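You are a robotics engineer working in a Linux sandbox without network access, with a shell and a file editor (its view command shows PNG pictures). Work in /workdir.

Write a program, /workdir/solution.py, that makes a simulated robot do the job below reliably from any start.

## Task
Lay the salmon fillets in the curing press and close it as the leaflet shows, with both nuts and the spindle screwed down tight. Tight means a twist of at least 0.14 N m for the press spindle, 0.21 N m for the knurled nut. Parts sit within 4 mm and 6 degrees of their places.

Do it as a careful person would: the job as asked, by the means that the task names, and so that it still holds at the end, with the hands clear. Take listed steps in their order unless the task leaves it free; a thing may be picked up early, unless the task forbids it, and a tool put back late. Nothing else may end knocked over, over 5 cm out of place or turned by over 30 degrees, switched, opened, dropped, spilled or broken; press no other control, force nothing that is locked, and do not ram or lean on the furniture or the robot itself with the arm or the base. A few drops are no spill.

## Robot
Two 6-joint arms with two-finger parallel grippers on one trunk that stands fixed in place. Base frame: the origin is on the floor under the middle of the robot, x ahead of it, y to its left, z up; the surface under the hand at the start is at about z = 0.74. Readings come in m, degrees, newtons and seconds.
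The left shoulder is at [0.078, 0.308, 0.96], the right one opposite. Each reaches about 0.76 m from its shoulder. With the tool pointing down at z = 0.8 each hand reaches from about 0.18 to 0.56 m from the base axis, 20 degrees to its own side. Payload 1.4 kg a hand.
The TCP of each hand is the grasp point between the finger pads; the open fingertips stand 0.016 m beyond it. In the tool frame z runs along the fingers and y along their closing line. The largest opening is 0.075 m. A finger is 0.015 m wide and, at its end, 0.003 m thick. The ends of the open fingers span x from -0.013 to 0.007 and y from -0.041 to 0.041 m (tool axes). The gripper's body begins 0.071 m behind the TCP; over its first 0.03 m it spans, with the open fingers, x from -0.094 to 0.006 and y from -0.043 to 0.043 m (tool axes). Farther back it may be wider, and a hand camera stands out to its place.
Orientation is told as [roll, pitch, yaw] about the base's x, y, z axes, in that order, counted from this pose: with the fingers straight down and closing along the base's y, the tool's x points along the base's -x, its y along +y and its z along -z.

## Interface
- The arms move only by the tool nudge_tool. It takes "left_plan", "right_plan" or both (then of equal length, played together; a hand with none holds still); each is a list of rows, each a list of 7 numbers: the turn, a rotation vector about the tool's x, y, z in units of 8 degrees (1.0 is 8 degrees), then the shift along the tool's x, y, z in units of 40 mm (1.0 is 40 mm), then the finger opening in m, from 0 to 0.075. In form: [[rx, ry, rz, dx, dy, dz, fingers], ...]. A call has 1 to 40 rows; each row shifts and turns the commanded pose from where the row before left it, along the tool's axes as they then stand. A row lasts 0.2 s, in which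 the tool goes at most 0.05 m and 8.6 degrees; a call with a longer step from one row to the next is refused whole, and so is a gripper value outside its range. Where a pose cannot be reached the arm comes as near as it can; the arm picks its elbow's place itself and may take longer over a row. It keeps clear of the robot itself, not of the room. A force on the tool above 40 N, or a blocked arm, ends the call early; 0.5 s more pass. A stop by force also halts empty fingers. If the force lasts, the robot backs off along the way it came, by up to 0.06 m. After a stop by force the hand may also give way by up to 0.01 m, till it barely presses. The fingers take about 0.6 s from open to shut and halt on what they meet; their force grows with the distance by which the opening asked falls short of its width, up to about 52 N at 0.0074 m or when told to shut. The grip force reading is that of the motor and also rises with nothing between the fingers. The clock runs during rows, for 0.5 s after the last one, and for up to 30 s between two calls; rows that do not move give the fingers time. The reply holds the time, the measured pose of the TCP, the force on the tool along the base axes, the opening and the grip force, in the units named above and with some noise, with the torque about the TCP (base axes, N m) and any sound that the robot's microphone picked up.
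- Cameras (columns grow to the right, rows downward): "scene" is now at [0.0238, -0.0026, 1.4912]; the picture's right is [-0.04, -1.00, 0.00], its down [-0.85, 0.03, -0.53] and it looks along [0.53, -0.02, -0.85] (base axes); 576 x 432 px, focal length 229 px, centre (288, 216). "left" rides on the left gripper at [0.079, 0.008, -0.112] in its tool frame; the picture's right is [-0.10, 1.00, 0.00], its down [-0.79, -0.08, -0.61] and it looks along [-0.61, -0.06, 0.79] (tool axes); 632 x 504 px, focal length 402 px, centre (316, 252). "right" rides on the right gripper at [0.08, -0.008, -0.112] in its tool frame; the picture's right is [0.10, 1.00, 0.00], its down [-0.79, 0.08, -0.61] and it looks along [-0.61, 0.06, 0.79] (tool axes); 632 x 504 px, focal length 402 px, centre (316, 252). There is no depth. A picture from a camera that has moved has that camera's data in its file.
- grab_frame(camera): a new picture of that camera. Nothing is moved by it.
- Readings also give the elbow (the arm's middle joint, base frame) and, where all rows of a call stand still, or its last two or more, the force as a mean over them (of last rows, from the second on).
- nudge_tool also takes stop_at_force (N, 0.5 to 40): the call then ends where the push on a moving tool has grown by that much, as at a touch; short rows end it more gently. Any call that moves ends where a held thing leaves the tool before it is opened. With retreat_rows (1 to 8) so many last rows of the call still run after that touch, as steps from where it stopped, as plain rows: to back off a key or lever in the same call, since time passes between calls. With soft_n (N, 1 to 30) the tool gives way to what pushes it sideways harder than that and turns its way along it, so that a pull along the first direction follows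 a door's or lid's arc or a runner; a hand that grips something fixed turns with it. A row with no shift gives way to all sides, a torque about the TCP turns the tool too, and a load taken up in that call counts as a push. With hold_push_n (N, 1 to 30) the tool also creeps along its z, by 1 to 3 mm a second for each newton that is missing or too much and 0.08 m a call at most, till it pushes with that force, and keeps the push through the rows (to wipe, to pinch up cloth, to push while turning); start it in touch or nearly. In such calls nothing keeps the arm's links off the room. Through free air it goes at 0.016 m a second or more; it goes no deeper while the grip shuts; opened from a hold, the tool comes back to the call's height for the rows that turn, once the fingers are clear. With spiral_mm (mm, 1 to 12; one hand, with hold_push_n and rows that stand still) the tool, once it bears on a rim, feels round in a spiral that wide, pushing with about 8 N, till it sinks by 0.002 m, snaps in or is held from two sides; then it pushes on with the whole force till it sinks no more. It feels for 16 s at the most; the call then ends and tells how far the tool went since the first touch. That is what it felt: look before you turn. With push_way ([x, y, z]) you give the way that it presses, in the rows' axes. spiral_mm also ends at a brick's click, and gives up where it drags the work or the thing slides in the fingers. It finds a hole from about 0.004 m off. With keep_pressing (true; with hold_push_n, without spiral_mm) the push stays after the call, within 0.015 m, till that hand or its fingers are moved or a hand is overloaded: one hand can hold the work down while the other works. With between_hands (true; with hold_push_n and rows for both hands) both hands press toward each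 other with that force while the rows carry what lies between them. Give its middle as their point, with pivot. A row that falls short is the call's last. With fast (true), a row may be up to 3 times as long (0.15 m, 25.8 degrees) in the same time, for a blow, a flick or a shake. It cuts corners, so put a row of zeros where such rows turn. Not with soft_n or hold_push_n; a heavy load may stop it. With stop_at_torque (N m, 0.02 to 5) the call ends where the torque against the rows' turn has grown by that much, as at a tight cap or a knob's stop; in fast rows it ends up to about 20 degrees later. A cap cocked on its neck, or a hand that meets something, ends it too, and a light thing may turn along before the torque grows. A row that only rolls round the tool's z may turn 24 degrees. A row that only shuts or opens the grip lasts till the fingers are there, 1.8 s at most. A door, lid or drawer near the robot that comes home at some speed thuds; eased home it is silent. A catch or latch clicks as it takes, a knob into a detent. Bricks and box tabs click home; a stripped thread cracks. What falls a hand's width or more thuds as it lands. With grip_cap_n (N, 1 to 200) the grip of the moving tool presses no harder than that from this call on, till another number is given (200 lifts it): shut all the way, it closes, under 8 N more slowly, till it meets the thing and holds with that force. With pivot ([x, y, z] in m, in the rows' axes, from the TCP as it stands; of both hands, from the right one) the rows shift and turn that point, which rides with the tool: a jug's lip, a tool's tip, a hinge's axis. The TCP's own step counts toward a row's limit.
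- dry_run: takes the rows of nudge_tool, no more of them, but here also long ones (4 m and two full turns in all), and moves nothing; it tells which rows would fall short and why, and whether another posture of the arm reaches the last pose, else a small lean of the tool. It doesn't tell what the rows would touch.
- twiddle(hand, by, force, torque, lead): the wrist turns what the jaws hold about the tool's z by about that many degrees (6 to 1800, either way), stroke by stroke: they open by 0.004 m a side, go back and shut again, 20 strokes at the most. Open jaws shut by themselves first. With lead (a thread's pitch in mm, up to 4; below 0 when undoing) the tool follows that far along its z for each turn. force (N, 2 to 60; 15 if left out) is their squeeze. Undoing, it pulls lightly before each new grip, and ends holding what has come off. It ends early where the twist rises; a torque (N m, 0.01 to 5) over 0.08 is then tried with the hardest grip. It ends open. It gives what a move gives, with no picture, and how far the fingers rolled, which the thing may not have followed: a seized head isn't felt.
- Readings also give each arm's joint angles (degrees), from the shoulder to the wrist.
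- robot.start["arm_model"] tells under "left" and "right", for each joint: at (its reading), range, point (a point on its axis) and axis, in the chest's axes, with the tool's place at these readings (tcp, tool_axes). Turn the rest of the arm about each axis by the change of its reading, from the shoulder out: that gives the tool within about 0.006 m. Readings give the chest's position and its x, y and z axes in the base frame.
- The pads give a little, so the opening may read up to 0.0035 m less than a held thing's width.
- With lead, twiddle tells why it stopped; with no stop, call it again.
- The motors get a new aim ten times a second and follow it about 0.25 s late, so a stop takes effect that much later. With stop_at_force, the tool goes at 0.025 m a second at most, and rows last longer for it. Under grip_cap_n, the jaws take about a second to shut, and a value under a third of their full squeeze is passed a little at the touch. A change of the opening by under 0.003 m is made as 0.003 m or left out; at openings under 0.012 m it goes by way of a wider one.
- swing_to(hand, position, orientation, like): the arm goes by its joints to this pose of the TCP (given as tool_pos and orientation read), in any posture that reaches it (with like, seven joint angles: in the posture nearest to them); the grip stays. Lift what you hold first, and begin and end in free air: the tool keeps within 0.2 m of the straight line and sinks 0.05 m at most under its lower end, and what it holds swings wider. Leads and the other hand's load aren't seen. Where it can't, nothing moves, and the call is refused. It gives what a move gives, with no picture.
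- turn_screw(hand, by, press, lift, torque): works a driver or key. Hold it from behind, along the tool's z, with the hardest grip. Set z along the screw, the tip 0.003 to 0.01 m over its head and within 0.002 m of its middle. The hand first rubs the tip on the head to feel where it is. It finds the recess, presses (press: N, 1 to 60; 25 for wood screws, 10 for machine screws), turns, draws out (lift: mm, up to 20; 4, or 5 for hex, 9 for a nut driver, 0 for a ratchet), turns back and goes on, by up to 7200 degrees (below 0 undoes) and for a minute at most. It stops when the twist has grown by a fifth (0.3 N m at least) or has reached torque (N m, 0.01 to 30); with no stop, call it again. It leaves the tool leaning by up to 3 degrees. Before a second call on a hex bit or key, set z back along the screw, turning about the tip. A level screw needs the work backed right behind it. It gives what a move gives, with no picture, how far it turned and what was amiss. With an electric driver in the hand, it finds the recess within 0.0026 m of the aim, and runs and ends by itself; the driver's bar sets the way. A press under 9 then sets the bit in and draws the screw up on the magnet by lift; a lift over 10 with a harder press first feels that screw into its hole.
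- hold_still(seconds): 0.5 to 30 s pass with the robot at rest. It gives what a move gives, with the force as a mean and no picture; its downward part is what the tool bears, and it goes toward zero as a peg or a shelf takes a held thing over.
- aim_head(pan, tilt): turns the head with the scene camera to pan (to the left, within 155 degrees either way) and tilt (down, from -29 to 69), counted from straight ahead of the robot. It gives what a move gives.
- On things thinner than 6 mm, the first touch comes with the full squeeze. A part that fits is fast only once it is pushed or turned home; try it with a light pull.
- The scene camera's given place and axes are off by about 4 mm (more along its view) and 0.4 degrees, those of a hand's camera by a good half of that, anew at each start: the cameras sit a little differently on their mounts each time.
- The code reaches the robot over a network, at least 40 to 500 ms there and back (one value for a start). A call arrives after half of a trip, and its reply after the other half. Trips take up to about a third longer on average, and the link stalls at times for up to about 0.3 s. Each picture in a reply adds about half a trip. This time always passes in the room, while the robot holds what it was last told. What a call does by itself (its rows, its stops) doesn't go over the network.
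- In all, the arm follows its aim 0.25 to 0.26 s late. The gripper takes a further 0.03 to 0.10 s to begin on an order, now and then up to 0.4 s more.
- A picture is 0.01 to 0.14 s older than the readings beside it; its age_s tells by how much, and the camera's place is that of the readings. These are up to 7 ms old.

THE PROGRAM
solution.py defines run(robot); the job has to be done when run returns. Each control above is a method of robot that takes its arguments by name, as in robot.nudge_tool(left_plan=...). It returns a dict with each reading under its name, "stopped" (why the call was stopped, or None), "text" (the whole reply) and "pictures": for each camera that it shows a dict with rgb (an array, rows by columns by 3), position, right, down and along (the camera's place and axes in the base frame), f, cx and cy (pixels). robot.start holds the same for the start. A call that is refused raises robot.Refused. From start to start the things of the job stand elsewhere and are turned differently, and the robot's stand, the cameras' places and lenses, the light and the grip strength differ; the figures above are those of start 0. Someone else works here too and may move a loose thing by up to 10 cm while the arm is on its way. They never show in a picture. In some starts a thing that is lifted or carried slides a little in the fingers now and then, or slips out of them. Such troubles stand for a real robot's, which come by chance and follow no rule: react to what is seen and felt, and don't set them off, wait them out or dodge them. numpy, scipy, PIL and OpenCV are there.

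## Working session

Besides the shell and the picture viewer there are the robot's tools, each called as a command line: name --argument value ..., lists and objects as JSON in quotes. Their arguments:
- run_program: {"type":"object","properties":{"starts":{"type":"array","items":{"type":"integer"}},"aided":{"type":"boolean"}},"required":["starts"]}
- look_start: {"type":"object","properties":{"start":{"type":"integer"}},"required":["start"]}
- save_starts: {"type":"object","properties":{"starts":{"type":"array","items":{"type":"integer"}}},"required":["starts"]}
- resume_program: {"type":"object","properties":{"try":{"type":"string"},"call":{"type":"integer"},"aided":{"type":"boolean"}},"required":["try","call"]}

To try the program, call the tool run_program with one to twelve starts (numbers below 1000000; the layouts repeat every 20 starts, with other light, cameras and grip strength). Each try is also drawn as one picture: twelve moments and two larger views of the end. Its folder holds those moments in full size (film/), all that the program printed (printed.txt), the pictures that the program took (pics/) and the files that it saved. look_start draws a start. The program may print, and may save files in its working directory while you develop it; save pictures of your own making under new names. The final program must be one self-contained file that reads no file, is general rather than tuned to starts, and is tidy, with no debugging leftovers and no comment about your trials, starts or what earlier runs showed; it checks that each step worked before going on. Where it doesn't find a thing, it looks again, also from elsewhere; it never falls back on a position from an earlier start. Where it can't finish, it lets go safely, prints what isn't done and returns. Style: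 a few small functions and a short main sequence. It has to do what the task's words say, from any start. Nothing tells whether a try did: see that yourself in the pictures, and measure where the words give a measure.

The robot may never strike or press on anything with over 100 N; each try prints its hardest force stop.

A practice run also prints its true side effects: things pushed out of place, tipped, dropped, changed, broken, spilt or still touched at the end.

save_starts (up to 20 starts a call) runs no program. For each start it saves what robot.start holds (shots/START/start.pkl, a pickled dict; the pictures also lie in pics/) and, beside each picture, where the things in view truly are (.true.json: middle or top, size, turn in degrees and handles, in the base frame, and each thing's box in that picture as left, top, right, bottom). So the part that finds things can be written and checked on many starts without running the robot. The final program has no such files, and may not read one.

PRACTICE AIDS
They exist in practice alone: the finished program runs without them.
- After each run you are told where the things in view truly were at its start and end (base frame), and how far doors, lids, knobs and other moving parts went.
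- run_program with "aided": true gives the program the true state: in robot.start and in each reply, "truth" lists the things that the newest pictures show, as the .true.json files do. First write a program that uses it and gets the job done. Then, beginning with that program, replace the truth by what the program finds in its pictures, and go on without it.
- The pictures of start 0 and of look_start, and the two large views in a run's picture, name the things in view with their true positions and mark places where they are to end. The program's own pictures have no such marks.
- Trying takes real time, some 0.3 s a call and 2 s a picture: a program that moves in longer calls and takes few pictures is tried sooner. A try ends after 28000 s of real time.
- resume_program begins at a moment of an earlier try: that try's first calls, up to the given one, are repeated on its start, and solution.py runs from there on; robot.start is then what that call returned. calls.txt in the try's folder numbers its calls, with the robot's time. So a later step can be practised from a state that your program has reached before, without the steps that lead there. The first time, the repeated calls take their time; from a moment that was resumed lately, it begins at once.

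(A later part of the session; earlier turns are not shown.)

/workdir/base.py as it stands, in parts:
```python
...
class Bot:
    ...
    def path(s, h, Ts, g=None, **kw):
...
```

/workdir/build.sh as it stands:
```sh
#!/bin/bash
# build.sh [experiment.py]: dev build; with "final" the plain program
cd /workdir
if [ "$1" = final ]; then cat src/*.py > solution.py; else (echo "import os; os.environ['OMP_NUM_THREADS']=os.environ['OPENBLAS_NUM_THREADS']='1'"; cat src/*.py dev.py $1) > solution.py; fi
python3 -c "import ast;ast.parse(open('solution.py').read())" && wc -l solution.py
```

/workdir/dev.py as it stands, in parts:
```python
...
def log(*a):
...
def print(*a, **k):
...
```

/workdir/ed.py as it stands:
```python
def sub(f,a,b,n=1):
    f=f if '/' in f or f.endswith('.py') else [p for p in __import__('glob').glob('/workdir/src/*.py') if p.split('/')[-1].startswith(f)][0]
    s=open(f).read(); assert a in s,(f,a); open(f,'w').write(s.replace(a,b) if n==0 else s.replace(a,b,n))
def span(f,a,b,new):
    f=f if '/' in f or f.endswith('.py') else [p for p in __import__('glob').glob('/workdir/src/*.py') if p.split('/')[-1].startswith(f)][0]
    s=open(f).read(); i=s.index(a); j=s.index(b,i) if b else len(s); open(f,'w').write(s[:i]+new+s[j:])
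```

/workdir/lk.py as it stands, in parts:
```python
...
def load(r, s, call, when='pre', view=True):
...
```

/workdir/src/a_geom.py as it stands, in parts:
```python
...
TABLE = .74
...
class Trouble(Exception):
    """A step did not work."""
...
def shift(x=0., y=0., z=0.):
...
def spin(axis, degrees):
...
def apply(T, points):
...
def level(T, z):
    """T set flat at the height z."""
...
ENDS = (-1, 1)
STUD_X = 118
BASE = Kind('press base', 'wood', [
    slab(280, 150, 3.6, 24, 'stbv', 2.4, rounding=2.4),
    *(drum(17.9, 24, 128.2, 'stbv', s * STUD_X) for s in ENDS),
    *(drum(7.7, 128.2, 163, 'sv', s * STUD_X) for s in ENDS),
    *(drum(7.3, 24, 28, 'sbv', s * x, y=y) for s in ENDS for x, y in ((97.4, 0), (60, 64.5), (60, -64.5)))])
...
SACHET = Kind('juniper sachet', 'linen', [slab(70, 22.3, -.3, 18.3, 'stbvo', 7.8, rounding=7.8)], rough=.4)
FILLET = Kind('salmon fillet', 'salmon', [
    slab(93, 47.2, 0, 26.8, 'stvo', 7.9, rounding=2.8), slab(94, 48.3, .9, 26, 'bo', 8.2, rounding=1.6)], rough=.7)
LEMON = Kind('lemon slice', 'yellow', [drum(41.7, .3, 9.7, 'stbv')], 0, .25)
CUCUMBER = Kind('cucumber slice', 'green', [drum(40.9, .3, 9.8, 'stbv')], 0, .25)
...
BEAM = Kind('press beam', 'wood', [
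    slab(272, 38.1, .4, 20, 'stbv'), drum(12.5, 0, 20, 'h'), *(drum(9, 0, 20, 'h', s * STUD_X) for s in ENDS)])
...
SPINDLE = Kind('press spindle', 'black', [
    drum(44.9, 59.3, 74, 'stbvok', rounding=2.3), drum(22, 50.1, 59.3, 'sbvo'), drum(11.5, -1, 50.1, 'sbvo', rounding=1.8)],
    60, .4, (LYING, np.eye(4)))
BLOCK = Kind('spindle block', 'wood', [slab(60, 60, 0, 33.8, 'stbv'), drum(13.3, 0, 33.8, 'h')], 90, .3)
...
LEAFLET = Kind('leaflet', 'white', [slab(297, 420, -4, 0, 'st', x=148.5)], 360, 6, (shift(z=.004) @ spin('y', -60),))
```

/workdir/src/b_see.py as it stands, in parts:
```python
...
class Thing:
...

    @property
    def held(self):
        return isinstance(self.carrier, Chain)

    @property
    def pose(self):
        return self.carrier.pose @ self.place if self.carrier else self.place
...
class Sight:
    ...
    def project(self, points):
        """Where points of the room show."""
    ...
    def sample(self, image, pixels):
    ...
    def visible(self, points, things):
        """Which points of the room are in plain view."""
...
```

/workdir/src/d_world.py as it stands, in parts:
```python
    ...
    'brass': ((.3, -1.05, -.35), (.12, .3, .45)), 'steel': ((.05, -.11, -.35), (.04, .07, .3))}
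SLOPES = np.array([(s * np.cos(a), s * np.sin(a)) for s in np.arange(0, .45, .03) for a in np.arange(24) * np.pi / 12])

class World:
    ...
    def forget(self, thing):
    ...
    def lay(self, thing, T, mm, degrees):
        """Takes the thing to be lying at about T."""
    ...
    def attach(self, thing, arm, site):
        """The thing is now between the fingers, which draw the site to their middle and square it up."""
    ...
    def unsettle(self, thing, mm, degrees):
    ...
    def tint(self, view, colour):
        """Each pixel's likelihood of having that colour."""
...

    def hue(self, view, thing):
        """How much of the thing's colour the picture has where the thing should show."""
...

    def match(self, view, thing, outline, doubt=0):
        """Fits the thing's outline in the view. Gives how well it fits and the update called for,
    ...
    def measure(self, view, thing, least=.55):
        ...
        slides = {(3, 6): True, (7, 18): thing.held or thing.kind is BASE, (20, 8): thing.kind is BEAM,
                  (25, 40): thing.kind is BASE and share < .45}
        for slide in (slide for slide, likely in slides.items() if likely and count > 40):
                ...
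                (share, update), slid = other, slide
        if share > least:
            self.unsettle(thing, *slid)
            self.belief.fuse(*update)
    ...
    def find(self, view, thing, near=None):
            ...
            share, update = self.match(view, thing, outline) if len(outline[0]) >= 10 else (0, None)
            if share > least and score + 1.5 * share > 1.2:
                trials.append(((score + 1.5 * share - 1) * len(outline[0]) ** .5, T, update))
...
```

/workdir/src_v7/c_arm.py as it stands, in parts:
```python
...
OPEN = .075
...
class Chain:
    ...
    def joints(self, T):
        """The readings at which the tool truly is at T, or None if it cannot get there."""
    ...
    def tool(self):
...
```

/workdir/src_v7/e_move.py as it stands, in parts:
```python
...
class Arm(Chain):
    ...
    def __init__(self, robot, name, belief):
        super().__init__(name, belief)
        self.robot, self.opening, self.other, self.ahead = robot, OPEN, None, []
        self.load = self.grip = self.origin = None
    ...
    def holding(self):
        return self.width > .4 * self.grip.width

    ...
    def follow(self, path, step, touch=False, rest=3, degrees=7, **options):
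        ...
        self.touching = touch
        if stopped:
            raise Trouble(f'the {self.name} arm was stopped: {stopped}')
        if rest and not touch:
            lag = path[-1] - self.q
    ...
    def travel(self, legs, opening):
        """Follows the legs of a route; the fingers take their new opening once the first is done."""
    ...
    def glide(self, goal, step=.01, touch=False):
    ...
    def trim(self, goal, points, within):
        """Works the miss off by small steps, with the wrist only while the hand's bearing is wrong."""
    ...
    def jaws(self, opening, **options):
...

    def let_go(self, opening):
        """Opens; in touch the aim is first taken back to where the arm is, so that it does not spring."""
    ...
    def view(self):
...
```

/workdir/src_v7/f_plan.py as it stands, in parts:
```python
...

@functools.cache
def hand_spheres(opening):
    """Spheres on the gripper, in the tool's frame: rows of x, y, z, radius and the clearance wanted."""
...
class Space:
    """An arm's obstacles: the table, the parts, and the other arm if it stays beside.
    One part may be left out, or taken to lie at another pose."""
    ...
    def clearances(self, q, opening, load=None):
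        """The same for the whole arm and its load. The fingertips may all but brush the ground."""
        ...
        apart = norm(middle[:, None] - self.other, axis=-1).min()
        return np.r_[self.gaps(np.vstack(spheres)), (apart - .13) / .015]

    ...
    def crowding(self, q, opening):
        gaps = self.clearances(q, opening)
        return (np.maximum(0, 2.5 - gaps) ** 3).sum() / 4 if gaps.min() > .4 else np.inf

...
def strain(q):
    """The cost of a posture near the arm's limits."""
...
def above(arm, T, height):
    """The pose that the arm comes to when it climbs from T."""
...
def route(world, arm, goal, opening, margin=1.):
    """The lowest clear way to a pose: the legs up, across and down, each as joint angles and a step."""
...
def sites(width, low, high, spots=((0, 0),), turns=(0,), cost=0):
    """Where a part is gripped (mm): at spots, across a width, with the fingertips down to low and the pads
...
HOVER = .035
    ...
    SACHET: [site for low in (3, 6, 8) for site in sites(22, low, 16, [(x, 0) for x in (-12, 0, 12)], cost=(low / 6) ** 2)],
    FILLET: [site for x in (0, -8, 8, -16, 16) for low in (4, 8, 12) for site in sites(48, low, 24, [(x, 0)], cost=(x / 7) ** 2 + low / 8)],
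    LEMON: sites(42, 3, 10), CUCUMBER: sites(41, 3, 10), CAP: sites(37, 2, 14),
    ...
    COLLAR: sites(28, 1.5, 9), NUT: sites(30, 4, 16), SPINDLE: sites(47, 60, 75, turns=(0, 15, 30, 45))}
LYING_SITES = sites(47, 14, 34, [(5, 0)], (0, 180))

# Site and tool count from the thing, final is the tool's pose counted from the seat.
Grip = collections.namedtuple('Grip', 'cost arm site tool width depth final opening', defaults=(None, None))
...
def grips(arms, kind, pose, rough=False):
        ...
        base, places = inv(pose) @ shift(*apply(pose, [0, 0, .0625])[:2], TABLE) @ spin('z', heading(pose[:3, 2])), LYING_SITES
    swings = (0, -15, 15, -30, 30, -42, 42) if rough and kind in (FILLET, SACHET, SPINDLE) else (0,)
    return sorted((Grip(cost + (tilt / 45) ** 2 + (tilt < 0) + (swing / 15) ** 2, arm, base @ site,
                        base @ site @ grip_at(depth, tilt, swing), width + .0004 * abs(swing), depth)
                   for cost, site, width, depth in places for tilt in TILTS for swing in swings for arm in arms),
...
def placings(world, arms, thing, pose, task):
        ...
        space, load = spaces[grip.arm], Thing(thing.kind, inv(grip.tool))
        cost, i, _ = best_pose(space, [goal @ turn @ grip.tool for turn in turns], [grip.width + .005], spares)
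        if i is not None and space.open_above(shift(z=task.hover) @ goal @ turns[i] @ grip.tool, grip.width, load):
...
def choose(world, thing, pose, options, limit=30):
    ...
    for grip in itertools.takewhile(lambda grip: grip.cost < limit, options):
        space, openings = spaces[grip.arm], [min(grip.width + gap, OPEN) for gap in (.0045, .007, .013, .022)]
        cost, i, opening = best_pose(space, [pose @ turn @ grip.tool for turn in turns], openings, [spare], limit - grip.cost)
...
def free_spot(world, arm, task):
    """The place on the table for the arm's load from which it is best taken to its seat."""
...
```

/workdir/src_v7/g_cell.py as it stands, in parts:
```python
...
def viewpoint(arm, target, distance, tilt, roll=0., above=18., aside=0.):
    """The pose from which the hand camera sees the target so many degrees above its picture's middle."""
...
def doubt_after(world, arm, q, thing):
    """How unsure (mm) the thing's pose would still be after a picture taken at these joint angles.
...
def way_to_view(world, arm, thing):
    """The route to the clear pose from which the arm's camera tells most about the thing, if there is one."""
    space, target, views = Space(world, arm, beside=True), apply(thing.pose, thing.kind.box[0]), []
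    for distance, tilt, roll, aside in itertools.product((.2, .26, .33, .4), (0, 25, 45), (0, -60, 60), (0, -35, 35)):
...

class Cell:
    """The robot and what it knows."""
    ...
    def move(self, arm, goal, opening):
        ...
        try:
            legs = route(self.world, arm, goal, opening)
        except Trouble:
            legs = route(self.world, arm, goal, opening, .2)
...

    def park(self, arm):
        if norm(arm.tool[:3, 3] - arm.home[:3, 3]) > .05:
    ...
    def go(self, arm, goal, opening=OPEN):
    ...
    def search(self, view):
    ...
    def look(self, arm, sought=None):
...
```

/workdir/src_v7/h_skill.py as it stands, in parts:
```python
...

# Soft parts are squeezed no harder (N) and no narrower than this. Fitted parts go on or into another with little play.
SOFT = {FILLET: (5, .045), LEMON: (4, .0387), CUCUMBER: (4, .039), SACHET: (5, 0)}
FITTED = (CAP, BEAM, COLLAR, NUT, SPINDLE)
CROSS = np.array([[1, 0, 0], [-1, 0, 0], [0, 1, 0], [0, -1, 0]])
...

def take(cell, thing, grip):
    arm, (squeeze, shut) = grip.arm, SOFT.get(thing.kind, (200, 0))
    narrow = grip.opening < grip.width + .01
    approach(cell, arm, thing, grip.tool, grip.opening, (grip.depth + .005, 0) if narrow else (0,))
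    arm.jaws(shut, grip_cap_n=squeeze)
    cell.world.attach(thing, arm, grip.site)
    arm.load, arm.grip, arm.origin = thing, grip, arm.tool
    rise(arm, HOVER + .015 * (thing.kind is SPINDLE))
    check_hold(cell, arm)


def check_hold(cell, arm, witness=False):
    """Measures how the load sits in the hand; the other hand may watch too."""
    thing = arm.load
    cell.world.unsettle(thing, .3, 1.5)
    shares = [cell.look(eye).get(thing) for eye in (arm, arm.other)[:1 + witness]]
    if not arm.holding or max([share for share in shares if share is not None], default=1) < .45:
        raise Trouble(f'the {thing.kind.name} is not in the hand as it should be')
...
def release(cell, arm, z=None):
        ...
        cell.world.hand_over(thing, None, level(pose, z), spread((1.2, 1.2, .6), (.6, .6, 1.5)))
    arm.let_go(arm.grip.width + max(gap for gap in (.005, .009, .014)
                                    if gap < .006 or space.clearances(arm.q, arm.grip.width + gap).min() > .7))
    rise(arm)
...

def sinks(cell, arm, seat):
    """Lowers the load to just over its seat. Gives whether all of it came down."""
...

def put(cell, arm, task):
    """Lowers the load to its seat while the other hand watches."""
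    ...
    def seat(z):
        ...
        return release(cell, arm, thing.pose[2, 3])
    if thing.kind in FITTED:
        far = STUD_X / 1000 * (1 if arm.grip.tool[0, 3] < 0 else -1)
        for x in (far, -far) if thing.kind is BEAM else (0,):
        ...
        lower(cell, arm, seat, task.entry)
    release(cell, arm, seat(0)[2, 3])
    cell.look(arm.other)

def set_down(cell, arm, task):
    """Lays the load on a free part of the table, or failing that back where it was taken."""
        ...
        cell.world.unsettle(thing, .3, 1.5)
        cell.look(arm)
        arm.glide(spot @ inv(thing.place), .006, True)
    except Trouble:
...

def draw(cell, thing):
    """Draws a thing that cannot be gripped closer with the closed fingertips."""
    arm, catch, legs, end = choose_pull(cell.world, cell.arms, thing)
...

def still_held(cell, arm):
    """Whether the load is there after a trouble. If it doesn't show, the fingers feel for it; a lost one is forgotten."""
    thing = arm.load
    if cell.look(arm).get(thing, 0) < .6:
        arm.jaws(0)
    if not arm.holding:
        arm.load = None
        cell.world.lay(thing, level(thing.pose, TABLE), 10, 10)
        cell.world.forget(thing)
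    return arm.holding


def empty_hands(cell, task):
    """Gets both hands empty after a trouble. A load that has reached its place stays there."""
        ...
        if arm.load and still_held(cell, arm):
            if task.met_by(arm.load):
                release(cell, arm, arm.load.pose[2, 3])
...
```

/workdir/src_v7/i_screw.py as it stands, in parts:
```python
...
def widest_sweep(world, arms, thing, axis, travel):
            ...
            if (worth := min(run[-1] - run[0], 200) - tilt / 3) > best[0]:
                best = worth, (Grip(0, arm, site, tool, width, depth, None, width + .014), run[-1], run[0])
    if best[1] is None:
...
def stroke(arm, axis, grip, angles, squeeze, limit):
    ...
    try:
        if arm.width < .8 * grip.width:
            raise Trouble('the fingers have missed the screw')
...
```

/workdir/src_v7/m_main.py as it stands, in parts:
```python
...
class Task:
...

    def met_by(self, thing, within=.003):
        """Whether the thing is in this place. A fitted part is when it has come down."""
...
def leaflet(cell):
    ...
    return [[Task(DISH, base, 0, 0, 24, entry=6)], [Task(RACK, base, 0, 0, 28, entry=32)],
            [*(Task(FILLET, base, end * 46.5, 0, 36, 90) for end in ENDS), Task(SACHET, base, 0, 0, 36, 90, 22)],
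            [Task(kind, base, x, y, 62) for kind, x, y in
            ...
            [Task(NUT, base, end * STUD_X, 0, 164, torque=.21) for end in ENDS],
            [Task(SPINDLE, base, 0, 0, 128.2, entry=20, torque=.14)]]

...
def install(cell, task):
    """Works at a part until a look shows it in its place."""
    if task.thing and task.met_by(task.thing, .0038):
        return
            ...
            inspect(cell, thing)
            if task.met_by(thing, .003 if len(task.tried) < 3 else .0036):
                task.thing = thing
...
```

View /workdir/pics/a.png

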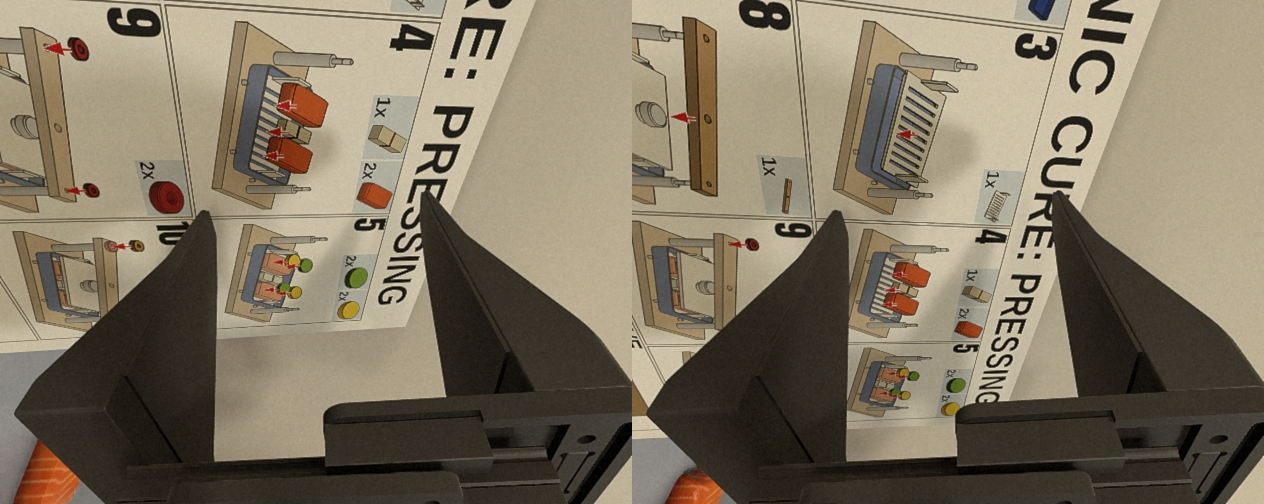

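```bash
cd /workdir && grep -l body.pkl *.py; f=$(grep -l body.pkl *.py | tail -1); cat $f | cut -c1-220 | head -30; cat slips.py | head -30; python3 slips.py 24 26 28 2>&1 | cut -c1-200 | tail -20
```

```text
t48.py
t49.py
from lk import *
import lk
A={a.name:a for a in lk._CELL.arms}; good,bad=pickle.load(open('body.pkl','rb'))
def pts(n,q):
    L=A[n].links(q); P=np.vstack([apply(L[6],[[0,.04,0],[0,-.04,0],[.08,0,-.112],[-.094,0,-.08],[-.044,0,-.1]]),L[4][:3,3][None]]); return P*[1,A[n].side,1]
G=np.array([pts(*x) for x in good]);B=np.array([pts(*x) for x in bad])
r=lambda P:np.hypot(P[...,0]-.06,P[...,1]-.3)
print('bad minx',np.sort(B[:,:,0].min(1)*1000).round(0)[-25:])
for lim in (.16,.18,.2,.21,.22):
    m=B[:,:,0].min(1)>lim; print(lim,'bad left',m.sum(),'good lost',(G[:,:,0].min(1)<lim).mean().round(3))
for b,(n,q) in zip(B,bad):
    if b[:,0].min()>.183: print(q.round(0),(b[:,0]*1000).round(0),(r(b)*1000).round(0),(b[:,2]*1000).round(0))
# home and postures used in real runs
for a in A.values(): print('home',(pts(a.name,a.joints(a.home))*1000).round(0).tolist())
Q=[]
for f in glob.glob('runs/026_*/lag.txt'):
    for l in open(f):
        w=l.split(); Q.append(({'l':'left','r':'right'}[w[1]],np.array(w[14:20],float)))
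P=np.array([pts(*x) for x in Q]); k=P[:,:,0].min(1)
low=np.array([(p[p[:,2]<1.05,0].min(initial=1)) for p in P])
print(len(P),[(l,(k<l).sum(),(low<l).sum()) for l in (.14,.16,.18,.19,.2,.21)])
print('----')
def hit(P,R,Z1,X,Z2): return (((r(P)<R)&(P[...,2]<Z1))|((P[...,0]<X)&(P[...,2]<Z2))).any(-1)
res=[]
for R in np.arange(.14,.21,.01):
  for Z1 in (1.0,1.05,1.1,1.2):
    for X in (.18,.19,.2,.21):
      for Z2 in (.8,.85,.9,.95,1.):
        res.append(((~hit(B,R,Z1,X,Z2)).sum(),hit(P,R,Z1,X,Z2).sum(),hit(G,R,Z1,X,Z2).mean().round(3),round(R,2),Z1,X,Z2))
for n in (0,1,2,3,5): print([tuple(map(float,x)) for x in sorted(x for x in res if x[0]==n)[:3]])
import sys,re; from lk import *
N={'dish':'curing dish','rack':'drain rack','fillet':'salmon fillet','lemon':'lemon slice','cucumb':'cucumber slice','sachet':'juniper sachet','plate':'press plate','cap':'thrust cap','beam':'press beam','collar':'collar','nut':'knurled nut','spindl':'press spindle'}
for r in map(int,sys.argv[1:]):
  for d in sorted(glob.glob(f'runs/{r:03d}_start*')):
    s=int(d.split('start')[1]); k=None
    C=open(d+'/calls_full.txt',errors='ignore').read().split('\n')
    for l in open(d+'/log.txt',errors='ignore'):
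        if 'TAKE' in l: k=l.split('TAKE ')[1].split()[0]; tk=l
        if ' ! ' in l and ('left the tool' in l or 'thud' in l):
            c=int(l[1:].split()[0]); i=[j for j,h in enumerate(C) if h.startswith(f'{c} ')][0]
            a='left' if 'left_plan' in C[i] else 'right'; p=np.array(eval(re.search(a+r'_tool_pos: (\[.*?\])',C[i+1])[1]))
            after=''
            for c2 in [x for x in looks(r,s) if x>c][:6]:
                T=[x for x in recd(r,s,c2)['truth'] or [] if x['name']==N[k] and norm(np.array(x['centre'][:2])-p[:2])<.2]
                if T: x=min(T,key=lambda x:norm(np.array(x['centre'])-p)); after=f"{x['centre']} tilt {x['tilt']}"; break
            print(f'{r}:{s}:{c}',k,'+%d'%(c-int(tk[1:].split()[0])),'cap' if 'cap_n' in C[i] else '',re.search(r'row \d+|thud',l)[0],'of',re.search(r"plan': (\d+)",C[i])[1] if 'plan' in C[i] else '',p.round(3).tolist(),after)
26:15:756 nut +150  row 4 of 9 [0.481, -0.101, 0.92] 
26:15:765 nut +159  row 2 of 2 [0.481, -0.099, 0.918] 
26:4:283 sachet +37  row 11 of 11 [0.423, 0.49, 0.862] [0.415, 0.492, 0.749] tilt 0
26:4:1032 nut +218  row 8 of 9 [0.488, 0.139, 0.927] 
26:4:1040 nut +226  row 8 of 10 [0.53, 0.144, 0.926] 
26:4:1048 nut +234  row 9 of 9 [0.484, 0.14, 0.926] 
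26:4:1057 nut +243  row 9 of 9 [0.485, 0.14, 0.927] 
26:4:1073 nut +259  row 2 of 9 [0.482, 0.141, 0.924] 
26:4:1299 spindl +188  row 7 of 9 [0.521, 0.002, 0.955] [0.497, 0.03, 0.885] tilt 0
26:4:1315 spindl +204  row 9 of 9 [0.519, 0.0, 0.956] [0.497, 0.03, 0.885] tilt 0
26:4:1323 spindl +212  row 8 of 9 [0.518, 0.0, 0.956] [0.497, 0.03, 0.885] tilt 0
26:7:387 cucumb +7 cap row 2 of 2 [0.426, -0.449, 0.758] [0.428, -0.449, 0.745] tilt 0
26:7:795 nut +126  row 6 of 8 [0.475, -0.062, 0.921] 
26:7:803 nut +134  row 3 of 8 [0.467, -0.051, 0.919] 
26:7:812 nut +143  row 4 of 8 [0.467, -0.052, 0.919] 
Traceback (most recent call last):
  File "/workdir/slips.py", line 14, in <module>
    T=[x for x in recd(r,s,c2)['truth'] or [] if x['name']==N[k] and norm(np.array(x['centre'][:2])-p[:2])<.2]
                                                            ~^^^
KeyError: None
```

```bash
cd /workdir && rm -rf src_v8 && cp -r src src_v8 && cat > e4.py <<'EOF'
from ed import *
# ---- A, B: grips
span('h_', "# Soft parts are squeezed", "FITTED = ", """# Soft parts are squeezed no harder than this (N). Fitted parts go on or into another with little play.
SOFT = {FILLET: 6, LEMON: 2, CUCUMBER: 2, SACHET: 5}
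""")
span('h_', "def take(", "def check_hold", '''def take(cell, thing, grip):
    arm, narrow = grip.arm, grip.opening < grip.width + grip.slant + .01
    approach(cell, arm, thing, grip.tool, grip.opening, (grip.depth + .005, 0) if narrow else (0,))
    arm.shut(grip_cap_n=SOFT.get(thing.kind, 200))
    if not grip.fits(arm.width):
        arm.let_go(grip.opening)
        rise(arm)
        cell.world.unsettle(thing, 6, 10)
        raise Trouble(f'the fingers have missed the {thing.kind.name}')
    cell.world.attach(thing, arm, grip.site)
    arm.load, arm.grip, arm.origin = thing, grip, arm.tool
    rise(arm, HOVER + .015 * (thing.kind is SPINDLE))
    check_hold(cell, arm)


''')
sub('h_', "    if not arm.holding or max(", "    if not arm.grip.fits(arm.width) or max(")
span('f_', "# Site and tool count from", "@functools.cache\ndef grip_at", '''
class Grip(collections.namedtuple('Grip', 'cost arm site tool width depth slant final opening', defaults=(0, None, None))):
    """Site and tool count from the thing, final is the tool's pose counted from the seat.
    Fingers that come askew need the slant on top of the width."""

    def fits(self, opening):
        return min(.75 * self.width, self.width - .0018) < opening < self.width + self.slant + .005


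''')
sub('f_', "width + .0004 * abs(swing), depth)", "width, depth, .0004 * abs(swing))")
sub('f_', "[min(grip.width + gap, OPEN) for gap", "[min(grip.width + grip.slant + gap, OPEN) for gap")
sub('i_', "Grip(0, arm, site, tool, width, depth, None, width + .014)", "Grip(0, arm, site, tool, width, depth, opening=width + .014)")
sub('i_', "if arm.width < .8 * grip.width:", "if not grip.fits(arm.width):")
sub('e_', "return self.width > .4 * self.grip.width", "return self.width > min(.003, .3 * self.grip.width)")
sub('e_', "    def let_go(", '''    def shut(self, **options):
        """Shuts the fingers and waits until they rest."""
        for _ in range(6):
            before = self.width
            self.jaws(0, **options)
            if before - self.width < .001:
                return

    def let_go(''')
span('h_', "def set_down(", "def draw(", '''def put_back(cell, arm):
    """Leaves the load where it was taken, to be sought anew."""
    thing = arm.load
    cell.go(arm, above(arm, arm.origin, HOVER))
    arm.glide(shift(z=.002) @ arm.origin, .006, True)
    release(cell, arm)
    cell.world.unsettle(thing, 6, 10)


def set_down(cell, arm, task):
    """Lays the load on a free part of the table, or failing that back where it was taken."""
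    thing = arm.load
    try:
        check_hold(cell, arm)
        spot = free_spot(cell.world, arm, task)
        cell.go(arm, above(arm, spot @ inv(thing.place), .02))
        check_hold(cell, arm)
        arm.glide(spot @ inv(thing.place), .006, True)
    except Trouble:
        if not still_held(cell, arm):
            raise
        return put_back(cell, arm)
    release(cell, arm)


''')
span('h_', "def still_held(", "def empty_hands", '''def still_held(cell, arm):
    """Feels whether the load is there after a trouble; a lost one is forgotten."""
    arm.shut()
    if not arm.holding:
        thing, arm.load = arm.load, None
        cell.world.lay(thing, level(thing.pose, TABLE), 10, 10)
        cell.world.forget(thing)
    return arm.holding


''')
sub('h_', """            if task.met_by(arm.load):""", """            cell.look(arm)
            if task.met_by(arm.load):""")
# ---- C
sub('m_', "[*(Task(FILLET, base, end * 46.5, 0, 36, 90) for end in ENDS), Task(SACHET, base, 0, 0, 36, 90, 22)],",
          "[Task(SACHET, base, 0, 0, 36, 90), *(Task(FILLET, base, end * 46, 0, 36, 90, 18) for end in ENDS)],")
sub('f_', "for x in (0, -8, 8, -16, 16) for low in (4, 8, 12) for site in sites(48, low, 24, [(x, 0)], cost=(x / 7) ** 2 + low / 8)],",
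          "for x in (0, -8, 8, -12, 12) for low in (4, 8, 12) if abs(x) + low < 22\n             for site in sites(48, low, 24, [(x, 0)], cost=(x / 7) ** 2 + low / 8)],")
sub('h_', "for gap in (.005, .009, .014)\n                                    if gap < .006 or", "for gap in (.003, .005, .009, .014)\n                                    if gap < .004 or")
sub('f_', "[grip.width + .005], spares)", "[grip.width + .003], spares)")
sub('d_', "                  (25, 40): thing.kind is BASE and share < .45}", "                  (10, 40): thing.held and share < .5, (25, 40): thing.kind is BASE and share < .45}")
sub('m_', """    else:
        draw(cell, thing)""", """    elif pose[2, 3] < TABLE + .02:
        draw(cell, thing)
    else:
        task.tried.append((None, None))
        raise Trouble(f'the {thing.kind.name} cannot be gripped')""")
sub('m_', "if task.thing and task.met_by(task.thing, .0038):", "if task.thing and task.met_by(task.thing, task.tolerance + .0008):")
sub('m_', "if task.met_by(thing, .003 if len(task.tried) < 3 else .0036):", "if task.met_by(thing, task.tolerance):")
sub('m_', """    def met_by(self""", """    @property
    def tolerance(self):
        \"\"\"How far off its seat the part may be left; the margin for errors of sight shrinks with each attempt.\"\"\"
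        return min(.004, .003 + .0003 * max(0, len(self.tried) - 1))

    def met_by(self""")
# ---- D
span('h_', "def sinks(", "def put(", '''def sink(cell, arm, seat):
    """Lowers the load to just over its seat. Gives how high any of it has stayed."""
    thing = arm.load
    arm.glide(seat(.0025) @ inv(thing.place), .005, True)
    check_hold(cell, arm, True)
    return (apply(inv(seat(0)) @ thing.pose, thing.kind.skin) - thing.kind.skin)[:, 2].max()


def lower(cell, arm, seat, entry):
    """Lowers the load into a loose fit; where it rides on the rim, it is lifted and lined up anew."""
    thing = arm.load
    for _ in range(3):
        arm.glide(seat(entry + .006) @ inv(thing.place), .006)
        align(cell, arm, lambda: seat(entry + .006), .0013)
        if sink(cell, arm, seat) < .009:
            corners = apply(thing.place, CROSS * np.maximum(thing.kind.box[1], .02))
            return arm.trim(seat(.002) @ inv(thing.place), corners, .0016)
    raise Trouble(f'the {thing.kind.name} does not go down')


def thread(cell, arm, seat, entry):
    """Works the load into a close fit, the beam with one end after the other, and slides it down."""
    kind = arm.load.kind
    far = STUD_X / 1000 * (1 if arm.grip.tool[0, 3] < 0 else -1)
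    for _ in range(3):
        for x in (far, -far) if kind is BEAM else (0,):
            peck(cell, arm, lambda: seat(entry) @ shift(x) @ spin('y', 2.2 * np.sign(x)) @ shift(-x), [x, 0, 0])
        if any(sink(cell, arm, seat) < least for least in (.009, .009, max(.009, entry - .007))):
            return
    raise Trouble(f'the {kind.name} does not go down')


''')
span('h_', "    if thing.kind in FITTED:\n        far", "    release(cell, arm, seat(0)[2, 3])", "    (thread if thing.kind in FITTED else lower)(cell, arm, seat, task.entry)\n")
sub('m_', "entry=20, torque=.14", "entry=21, torque=.14")
span('g_', "    space, target, views = Space(world, arm, beside=True)", "class Cell", '''    space, target = Space(world, arm, beside=True), apply(thing.pose, thing.kind.box[0])
    for distances, asides in ((.2, .26, .33, .4), (0, -35, 35)), ((.26, .4, .48, .56), (0, -35, 35, -70, 70)):
        views = []
        for distance, tilt, roll, aside in itertools.product(distances, (0, 25, 45), (0, -60, 60), asides):
            T = viewpoint(arm, target, distance + thing.kind.radius / 2, tilt, roll, 13, aside)
            if (q := arm.joints(T)) is not None and q[2] < 145 and (cost := space.crowding(q, OPEN)) < .7:
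                views.append((cost + strain(q) / 4 + abs(q - arm.q).max() / 300 + doubt_after(world, arm, q, thing), T))
        for _, T in sorted(views, key=lambda view: view[0])[:15]:
            with contextlib.suppress(Trouble):
                return route(world, arm, T, OPEN)


''')
# ---- E
sub('f_', "    swings = (0, -15, 15, -30, 30, -42, 42) if rough and kind in (FILLET, SACHET, SPINDLE) else (0,)",
          "    swings = [swing for swing in (0, -15, 15, -30, 30, -42, 42) if abs(swing) <= rough * SWING.get(kind, 0)]")
sub('f_', "LYING_SITES = ", "SWING = {FILLET: 42, SACHET: 42, SPINDLE: 30}\nLYING_SITES = ")
span('d_', "    def hue(", "    def match(", '''    def credit(self, view, thing):
        """A factor on the thing's fit, by how much of its colour the picture has where it should show."""
        points = apply(thing.pose, thing.kind.core)
        points = points[view.visible(points, [other for other in self.things if other is not thing])]
        if thing.kind not in CREDITS or len(points) < 15:
            return 1
        return np.interp(view.sample(self.tint(view, thing.kind.colour), view.project(points)).mean(), *CREDITS[thing.kind])

    def clashes(self, thing):
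        """Whether the thing, as it is believed to lie, would be well inside others."""
        skin = apply(thing.pose, thing.kind.skin)
        depths = [other.kind.distance(apply(inv(other.pose), skin)) for other in self.things
                  if other is not thing and other.kind not in (LEAFLET, BLOCK)]
        return (np.min(depths or [0], 0) < -.003).mean() > .1

''')
sub('d_', "SLOPES = ", "# For outlines that are easily mistaken: shares of their colour, and the factors on the fit that go with these.\nCREDITS = {SPINDLE: ((.25, .6), (.4, 1.3)), FILLET: ((.02, .1), (.4, 1))}\nSLOPES = ")
sub('d_', "        if share > least:\n            self.unsettle", "        share *= self.credit(view, thing)\n        if share > least:\n            self.unsettle")
sub('d_', "            if share > least and score + 1.5 * share > 1.2:", "            if share > least and score + 1.5 * share > 1.2 and not (thing.kind is SPINDLE and self.clashes(thing)):")
# ---- F
sub('f_', """        return np.r_[self.gaps(np.vstack(spheres)), (apart - .13) / .015]""",
"""        x, y, z = spheres[0][:, :3].T
        trunk = min(np.hypot(x - .06, abs(y) - .3)[z < 1.05].min(initial=1) - .13, x[z < .9].min(initial=1) - .17)
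        return np.r_[self.gaps(np.vstack(spheres)), (apart - .13) / .015, trunk / .015]""")
sub('f_', '"""An arm\'s obstacles: the table, the parts, and the other arm if it stays beside.', '"""An arm\'s obstacles: the table, the parts, the robot\'s trunk, and the other arm if it stays beside.')
sub('f_', """        gaps = self.clearances(q, opening)
        return (np.maximum(0, 2.5 - gaps) ** 3).sum() / 4 if""", """        \"\"\"The cost of a posture for its want of room, and for being like one that the arm has failed to reach.\"\"\"
        gaps, failures = self.clearances(q, opening), sum(abs(q - failed).max() < 10 for failed in self.arm.failed)
        return (np.maximum(0, 2.5 - gaps) ** 3).sum() / 4 + 3 * failures if""")
sub('e_', "self.robot, self.opening, self.other, self.ahead = robot, OPEN, None, []", "self.robot, self.opening, self.other, self.ahead, self.failed = robot, OPEN, None, [], []")
sub('e_', "        if stopped:\n            raise Trouble(f'the {self.name} arm was stopped", "        if stopped:\n            self.failed += path[-1:] * ('left the tool' not in stopped)\n            raise Trouble(f'the {self.name} arm was stopped")
span('g_', "        try:\n            legs = route(self.world, arm, goal, opening)", "    def park", """        for margin in (1, .2):
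            with contextlib.suppress(Trouble):
                legs = route(self.world, arm, goal, opening, margin)
                break
        else:
            arm.failed += [q for q in [arm.joints(goal)] if q is not None]
            raise Trouble(f'the {arm.name} arm has no clear way')
        arm.travel(legs, opening)

""")
EOF
python3 e4.py && ./build.sh x0.py && cat t47.py | head -20 && python3 t47.py 2>&1 | tail -20 | cut -c1-200
```

```text
2129 solution.py
import sys,re,glob
# every capped closing: before width, after width, force, duration, stopped
rows=[]
for d in sorted(glob.glob('/workdir/runs/0*_start*')):
    r=int(d.split('/')[-1][:3])
    if r<int(sys.argv[1]): continue
    try: L=open(d+'/calls_full.txt',errors='ignore').read().split('\n')
    except: continue
    C=[(L[i],L[i+1]) for i in range(0,len(L)-1,2)]
    takes={int(l[1:].split()[0]):l.split('TAKE ')[1].split()[0] for l in open(d+'/log.txt',errors='ignore') if 'TAKE' in l}
    def g(t,k):
        m=re.search(k+r': ([-\d.]+)',t); return float(m[1]) if m else None
    last=None
    for i,(h,t) in enumerate(C):
        m=re.search(r"'(left|right)_plan'.*'grip_cap_n': ([\d.]+)",h)
        if m and float(m[2])<9:
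            a=m[1]; n=int(h.split()[0]); k=takes[max(c for c in takes if c<n)]
            p=[c for c in C[:i] if 'grab' not in c[0]][-1][1]; nx=[c for c in C[i+1:] if 'grab' not in c[0]][0][1]
            tp=g(C[i-1][1],'time') or g(p,'time')
            rows.append((k,r,d.split('start')[-1],n,g(p,a+'_width')*1e3,g(t,a+'_width')*1e3,g(t,a+'_grasp_force'),g(t,'time')-tp,'STOP' if 'stopped in' in t else '',g(nx,a+'_width')*1e3,g(nx,a+'_grasp_force')))
Traceback (most recent call last):
  File "/workdir/t47.py", line 6, in <module>
    if r<int(sys.argv[1]): continue
             ~~~~~~~~^^^
IndexError: list index out of range
```

```bash
cd /workdir && cat > t57.py <<'EOF'
import glob,re,collections,sys,numpy as np
W=collections.defaultdict(list)
for r in sys.argv[1:]:
  for f in glob.glob(f'runs/{int(r):03d}_start*/log.txt'):
    arm=None
    for l in open(f,errors='ignore'):
        if 'TAKE' in l: arm=re.search(r'\] (left|right)',l)[1][0]; k=l.split('TAKE ')[1].split()[0]; ws=[]; W[k].append(ws)
        elif arm and 'inhand' in l and f'look {arm}' in l: ws.append(float(re.search(r' w([-\d.]+)',l)[1]))
for k,v in W.items():
    a=np.sort([w[0] for w in v if w]); b=np.sort([min(w) for w in v if w]); print(k,len(a),a[:4],np.median(a),a[-3:],'min',b[:5])
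EOF
python3 t57.py 24 26 28; grep -n "def jaws" -A3 src/e_move.py; sed -n 1,60p mock.py | cut -c1-170 | head -40
```

```text
dish 23 [2.6 2.6 2.6 2.6] 2.7 [2.7 2.7 2.8] min [2.6 2.6 2.6 2.6 2.6]
rack 21 [0.  3.1 3.2 3.2] 3.3 [31.2 31.2 31.2] min [0.  3.1 3.2 3.2 3.2]
fillet 54 [ 0.8 44.8 45.4 45.6] 46.2 [46.9 46.9 52.6] min [ 0.8 44.6 45.  45.4 45.5]
sachet 23 [17.7 17.8 18.  18. ] 21.8 [21.9 22.  22.3] min [ 0.  17.7 17.7 17.8 18. ]
cucumb 30 [38.2 38.7 39.2 39.3] 40.1 [40.5 40.9 41. ] min [38.2 38.7 39.2 39.3 39.6]
lemon 28 [36.2 38.1 38.5 39.2] 39.8 [40.3 40.3 40.5] min [36.2 38.1 38.5 39.2 39.3]
plate 12 [26.7 26.7 26.8 26.8] 26.8 [27. 27. 27.] min [26.7 26.7 26.7 26.7 26.8]
cap 12 [35.2 35.4 35.5 35.7] 35.9 [35.9 36.  36. ] min [35.2 35.4 35.5 35.7 35.9]
beam 14 [37.4 37.4 37.5 37.6] 37.650000000000006 [37.8 37.8 37.8] min [37.4 37.4 37.4 37.4 37.4]
collar 24 [24.9 24.9 25.  25.2] 26.450000000000003 [26.9 27.  27.1] min [24.8 24.8 24.9 24.9 24.9]
nut 24 [ 0. 27. 27. 27.] 28.1 [28.9 29.  29. ] min [ 0.  26.6 26.8 26.9 26.9]
spindl 12 [ 9.1  9.6 16.  46.9] 47.0 [47.1 47.3 47.3] min [ 9.1  9.6 16.  46.9 47. ]
132:    def jaws(self, opening, **options):
133-        self.opening = float(min(opening, OPEN))
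134-        self.send([self.aim] * 2, **options)
135-
"""smoke test: solution.py (dev build) on an ideal robot with blind looks"""
import sys, os, pickle, copyreg, numpy as np
os.makedirs('/tmp/mock_start%s' % sys.argv[1], exist_ok=True)
src = open('/workdir/solution.py').read(); exec(compile(src, 'solution.py', 'exec'))
def kind_named(n): return KINDS[n]
R = pickle.load(open('/workdir/surv.pkl', 'rb')); w, V, C, T = R[int(sys.argv[2]) if len(sys.argv) > 2 else 2]
os.chdir('/tmp/mock_start%s' % sys.argv[1]); open('log.txt', 'w')
class Fake:
    Refused = KeyError
    def __init__(s):
        s.T = {n: hand_pose((.22, .48 * k, 1.03), 48 * k, 10) for n, k in (('left', 1), ('right', -1))}; s.w = dict(left=OPEN, right=OPEN); s.t = 0; s.start = s.reply()
    def reply(s):
        r = dict(time=s.t, stopped=None, text='', pictures={n: dict(C[n].sample, position=(s.T[n] @ MOUNTS[n])[:3, 3], right=(s.T[n] @ MOUNTS[n])[:3, 0], down=(s.T[n] @ M
        for n, T in s.T.items():
            r.update({n + '_tool_pos': T[:3, 3], n + '_orientation': Rotation.from_matrix((T @ DOWNWARD)[:3, :3]).as_euler('xyz', degrees=True), n + '_width': s.w[n], n +
        return r
    def nudge_tool(s, **k):
        for n in s.T:
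            for row in k.get(n + '_plan', []):
                assert norm(row[:3]) * 8 < 8.6 and norm(row[3:6]) * .04 < .05 and 0 <= row[6] <= .075, row
                s.T[n] = s.T[n] @ twist(np.r_[np.array(row[3:6]) * .04, np.radians(np.array(row[:3]) * 8)]); s.t += .2
                s.w[n] = row[6] or .03
        s.t += .6; return s.reply()
    def grab_frame(s, camera): return s.reply()
    def hold_still(s, seconds): return s.reply()
def survey(cell):
    pool = list(w.things)
    for t in cell.stock:
        o = next((o for o in pool if o.kind.name == t.kind.name), None)
        if o: pool.remove(o); cell.world.lay(t, o.place, 1, 1); cell.world.things.append(t)
    cell.world.grid = w.grid; cell.world.rim = cv2.convexHull(np.float32(w.grid[:, :2]))
Cell.survey = survey; Arm.PLAY = Arm.PLAY * 0
World.review = lambda s, view: {t: .9 for t in s.things}
def find(s, view, thing, near=None): s.things += [thing] * (thing not in s.things); return True
World.find = find
cv2.imwrite = lambda *a: 0
run(Fake())
```

```bash
cd /workdir && python3 - <<'EOF'
from ed import *
sub('f_', "self.width - .0018) <", "self.width - .0014) <")
sub('e_', "min(.003, .3 * self.grip.width)", "min(.003, .4 * self.grip.width)")
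sub('mock.py', "row[6] or .03", "row[6] or GW[0]")
sub('mock.py', "cv2.imwrite = lambda", """GW = [.03]; _t2, _w2 = take, widest_sweep
def take(cell, thing, grip): GW[0] = grip.width; return _t2(cell, thing, grip)
def widest_sweep(*a): r = _w2(*a); GW[0] = r[0].width; return r
cv2.imwrite = lambda""")
EOF
./build.sh x0.py && (for s in 2 5 9; do (timeout 560 python3 mock.py $s $s > /tmp/mock$s.out 2>&1 &) ; done; sleep 240; for s in 2 5 9; do cat /tmp/mock$s.out; grep -a -E "TAKE|PRINT|END|Error" /tmp/mock_start$s/log.txt | cut -c1-130 | head -24; done | head -60)
```

```text
2129 solution.py
Stopped, as the knurled nut is not tight. Not done: knurled nut, knurled nut, press spindle
[  3    5.6] TAKE dish [377.5946 237.2163 739.6129] left  cost 0.3 tilt 10 swing 0 open 24 at [ 0.   57.75 24.  ]
[ 34   43.0] TAKE rack [517.6959 210.0412 740.1859] left  cost 1.8 tilt 45 swing 0 open 25 at [-84.2   0.   45. ]
[ 71   87.8] TAKE sachet [328.7946 -44.05   740.    ] right  cost 0.7 tilt 10 swing 0 open 35 at [0.  0.  9.5]
[106  139.8] TAKE fillet [ 308.9643 -304.7988  747.1194] right  cost 6.2 tilt 20 swing 0 open 61 at [-12.   0.  16.]
[142  185.8] TAKE fillet [ 364.0633 -565.6744  740.    ] right  cost 4.3 tilt 30 swing 0 open 61 at [-8.  0. 18.]
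[176  228.8] TAKE cucumb [ 384.3736 -411.7084  747.1194] right  cost 0.8 tilt 20 swing 0 open 54 at [0.  0.  6.5]
[208  268.6] TAKE lemon [ 404.4925 -307.6149  747.1194] right  cost 0.3 tilt 10 swing 0 open 55 at [0.  0.  6.5]
[241  308.6] TAKE lemon [ 495.8249 -508.1871  740.    ] right  cost 0.4 tilt 10 swing 0 open 55 at [0.  0.  6.5]
[274  347.8] TAKE cucumb [ 498.2357 -434.2408  740.    ] right  cost 0.4 tilt 10 swing 0 open 54 at [0.  0.  6.5]
[307  386.0] TAKE plate [ 548.3892 -287.8106  740.3488] right  cost 0.4 tilt 10 swing 0 open 40 at [ 0.  0. 18.]
[340  426.0] TAKE cap [ 581.9444 -536.3558  740.    ] right  cost 1.0 tilt 30 swing 0 open 50 at [0. 0. 8.]
[387  486.8] TAKE beam [ 536.0915 -264.1178  740.0895] right  cost 1.0 tilt 20 swing 0 open 51 at [ 0.  0. 11.]
[432  538.0] TAKE collar [606.0514 179.0838 740.    ] left  cost 2.1 tilt 45 swing 0 open 41 at [0.   0.   5.25]
[466  576.2] TAKE collar [481.718  374.5127 740.    ] left  cost 1.4 tilt 20 swing 0 open 41 at [0.   0.   5.25]
[500  618.0] TAKE nut [ 340.1344 -123.3835  740.    ] right  cost 0.2 tilt 10 swing 0 open 43 at [ 0.  0. 10.]
[534  660.4] TAKE nut [ 284.0203 -134.3404  740.    ] left  cost 0.3 tilt 20 swing 0 open 43 at [ 0.  0. 10.]
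[730 1190.6] PRINT knurled nut: the knurled nut does not get tight
[892 1668.4] PRINT knurled nut: the knurled nut does not get tight
[1054 2146.2] PRINT knurled nut: the knurled nut does not get tight
[1216 2624.0] PRINT knurled nut: the knurled nut does not get tight
[1216 2624.0] PRINT Stopped, as the knurled nut is not tight. Not done: knurled nut, knurled nut, press spindle
[1218 2631.2] END cpu 151
Stopped, as the knurled nut is not in its place. Not done: knurled nut, knurled nut, press spindle
[  2    2.6] TAKE dish [368.7446 421.7974 740.2945] left  cost 0.2 tilt -0 swing 0 open 24 at [ -0.   -57.75  24.  ]
[ 35   45.0] TAKE rack [515.5014 379.4806 740.1899] left  cost 1.7 tilt 30 swing 0 open 54 at [84.2  0.  45. ]
[ 67   88.4] TAKE sachet [330.4515  98.702  740.    ] left  cost 0.7 tilt 10 swing 0 open 35 at [0.  0.  9.5]
[104  136.6] TAKE fillet [377.9711 -83.9161 747.3711] left  cost 4.2 tilt 30 swing 0 open 61 at [ 8. -0. 18.]
[139  186.0] TAKE fillet [ 376.6252 -159.2299  747.3711] left  cost 4.3 tilt 30 swing 0 open 61 at [-8.  0. 18.]
[175  240.6] TAKE cucumb [ 717.0084 -242.115   740.    ] right  cost 1.5 tilt 45 swing 0 open 54 at [0.  0.  6.5]
[208  281.8] TAKE lemon [ 309.4538 -231.5695  746.5001] left  cost 1.2 tilt 38 swing -0 open 55 at [0.  0.  6.5]
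[243  334.2] TAKE lemon [ 468.2512 -389.0889  740.    ] right  cost 1.0 tilt 38 swing 0 open 55 at [0.  0.  6.5]
[276  374.2] TAKE cucumb [ 440.8008 -296.7519  745.6903] right  cost 0.3 tilt 20 swing 0 open 63 at [0.  0.  6.5]
[310  414.0] TAKE plate [ 542.2941 -201.7703  739.9528] right  cost 1.0 tilt 38 swing 0 open 40 at [ 0.  0. 18.]
[358  474.0] TAKE cap [640.6628 -90.8672 740.    ] right  cost 1.3 tilt 38 swing 0 open 50 at [0. 0. 8.]
[407  534.6] TAKE beam [628.4173 152.2171 740.0504] left  cost 1.8 tilt 38 swing 0 open 51 at [25. -0. 11.]
[454  590.4] TAKE collar [609.4759 304.0342 740.    ] left  cost 1.4 tilt 20 swing 0 open 41 at [0.   0.   5.25]
[490  632.2] TAKE collar [606.6383 476.005  740.    ] left  cost 1.6 tilt 30 swing 0 open 41 at [0.   0.   5.25]
[523  675.2] TAKE nut [593.486  -88.9686 740.    ] right  cost 0.5 tilt 30 swing 0 open 43 at [ 0.  0. 10.]
[552  708.2] PRINT knurled nut: the left arm has no clear way
[552  708.2] PRINT knurled nut: the left arm has no clear way
[552  708.2] PRINT knurled nut: the left arm has no clear way
[552  708.2] PRINT knurled nut: the left arm has no clear way
[552  708.2] PRINT knurled nut: the left arm has no clear way
[552  708.2] PRINT knurled nut: the left arm has no clear way
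[552  708.2] PRINT knurled nut: the left arm has no clear way
[552  708.2] PRINT knurled nut: the left arm has no clear way
[552  708.2] PRINT knurled nut: the left arm has no clear way
Stopped, as the knurled nut is not tight. Not done: knurled nut, knurled nut, press spindle
[  3    4.0] TAKE dish [362.4143 338.4037 739.4766] left  cost 0.2 tilt -0 swing 0 open 24 at [ -0.   -57.75  24.  ]
[ 34   46.6] TAKE rack [505.3527 329.5493 740.3534] left  cost 1.7 tilt 30 swing 0 open 54 at [84.2  0.  45. ]
[ 68   92.0] TAKE sachet [317.3725  10.9458 740.    ] left  cost 0.6 tilt 10 swing 0 open 35 at [0.  0.  9.5]
[107  143.0] TAKE fillet [ 387.806  -191.5669  747.1996] right  cost 4.2 tilt 30 swing 0 open 61 at [-8.  0. 18.]
[141  184.0] TAKE fillet [ 338.8095 -408.7948  745.2129] right  cost 4.3 tilt 30 swing 0 open 70 at [-8.  0. 18.]
[181  237.6] TAKE cucumb [ 442.0561 -339.5233  747.1996] right  cost 1.0 tilt 30 swing 0 open 54 at [0.  0.  6.5]
[214  273.6] TAKE lemon [ 336.2873 -277.8282  747.1996] right  cost 0.5 tilt 20 swing 0 open 55 at [0.  0.  6.5]
[247  311.4] TAKE lemon [ 573.0863 -434.7165  740.    ] right  cost 0.7 tilt 20 swing 0 open 55 at [0.  0.  6.5]
[282  352.8] TAKE cucumb [ 498.9061 -418.8322  740.    ] right  cost 0.4 tilt 10 swing 0 open 54 at [0.  0.  6.5]
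[316  392.6] TAKE plate [ 520.8087 -214.0628  740.0775] right  cost 0.5 tilt 20 swing 0 open 40 at [ 0.  0. 18.]
[348  430.8] TAKE cap [ 649.9374 -431.0149  740.    ] right  cost 1.1 tilt 30 swing 0 open 50 at [0. 0. 8.]
```

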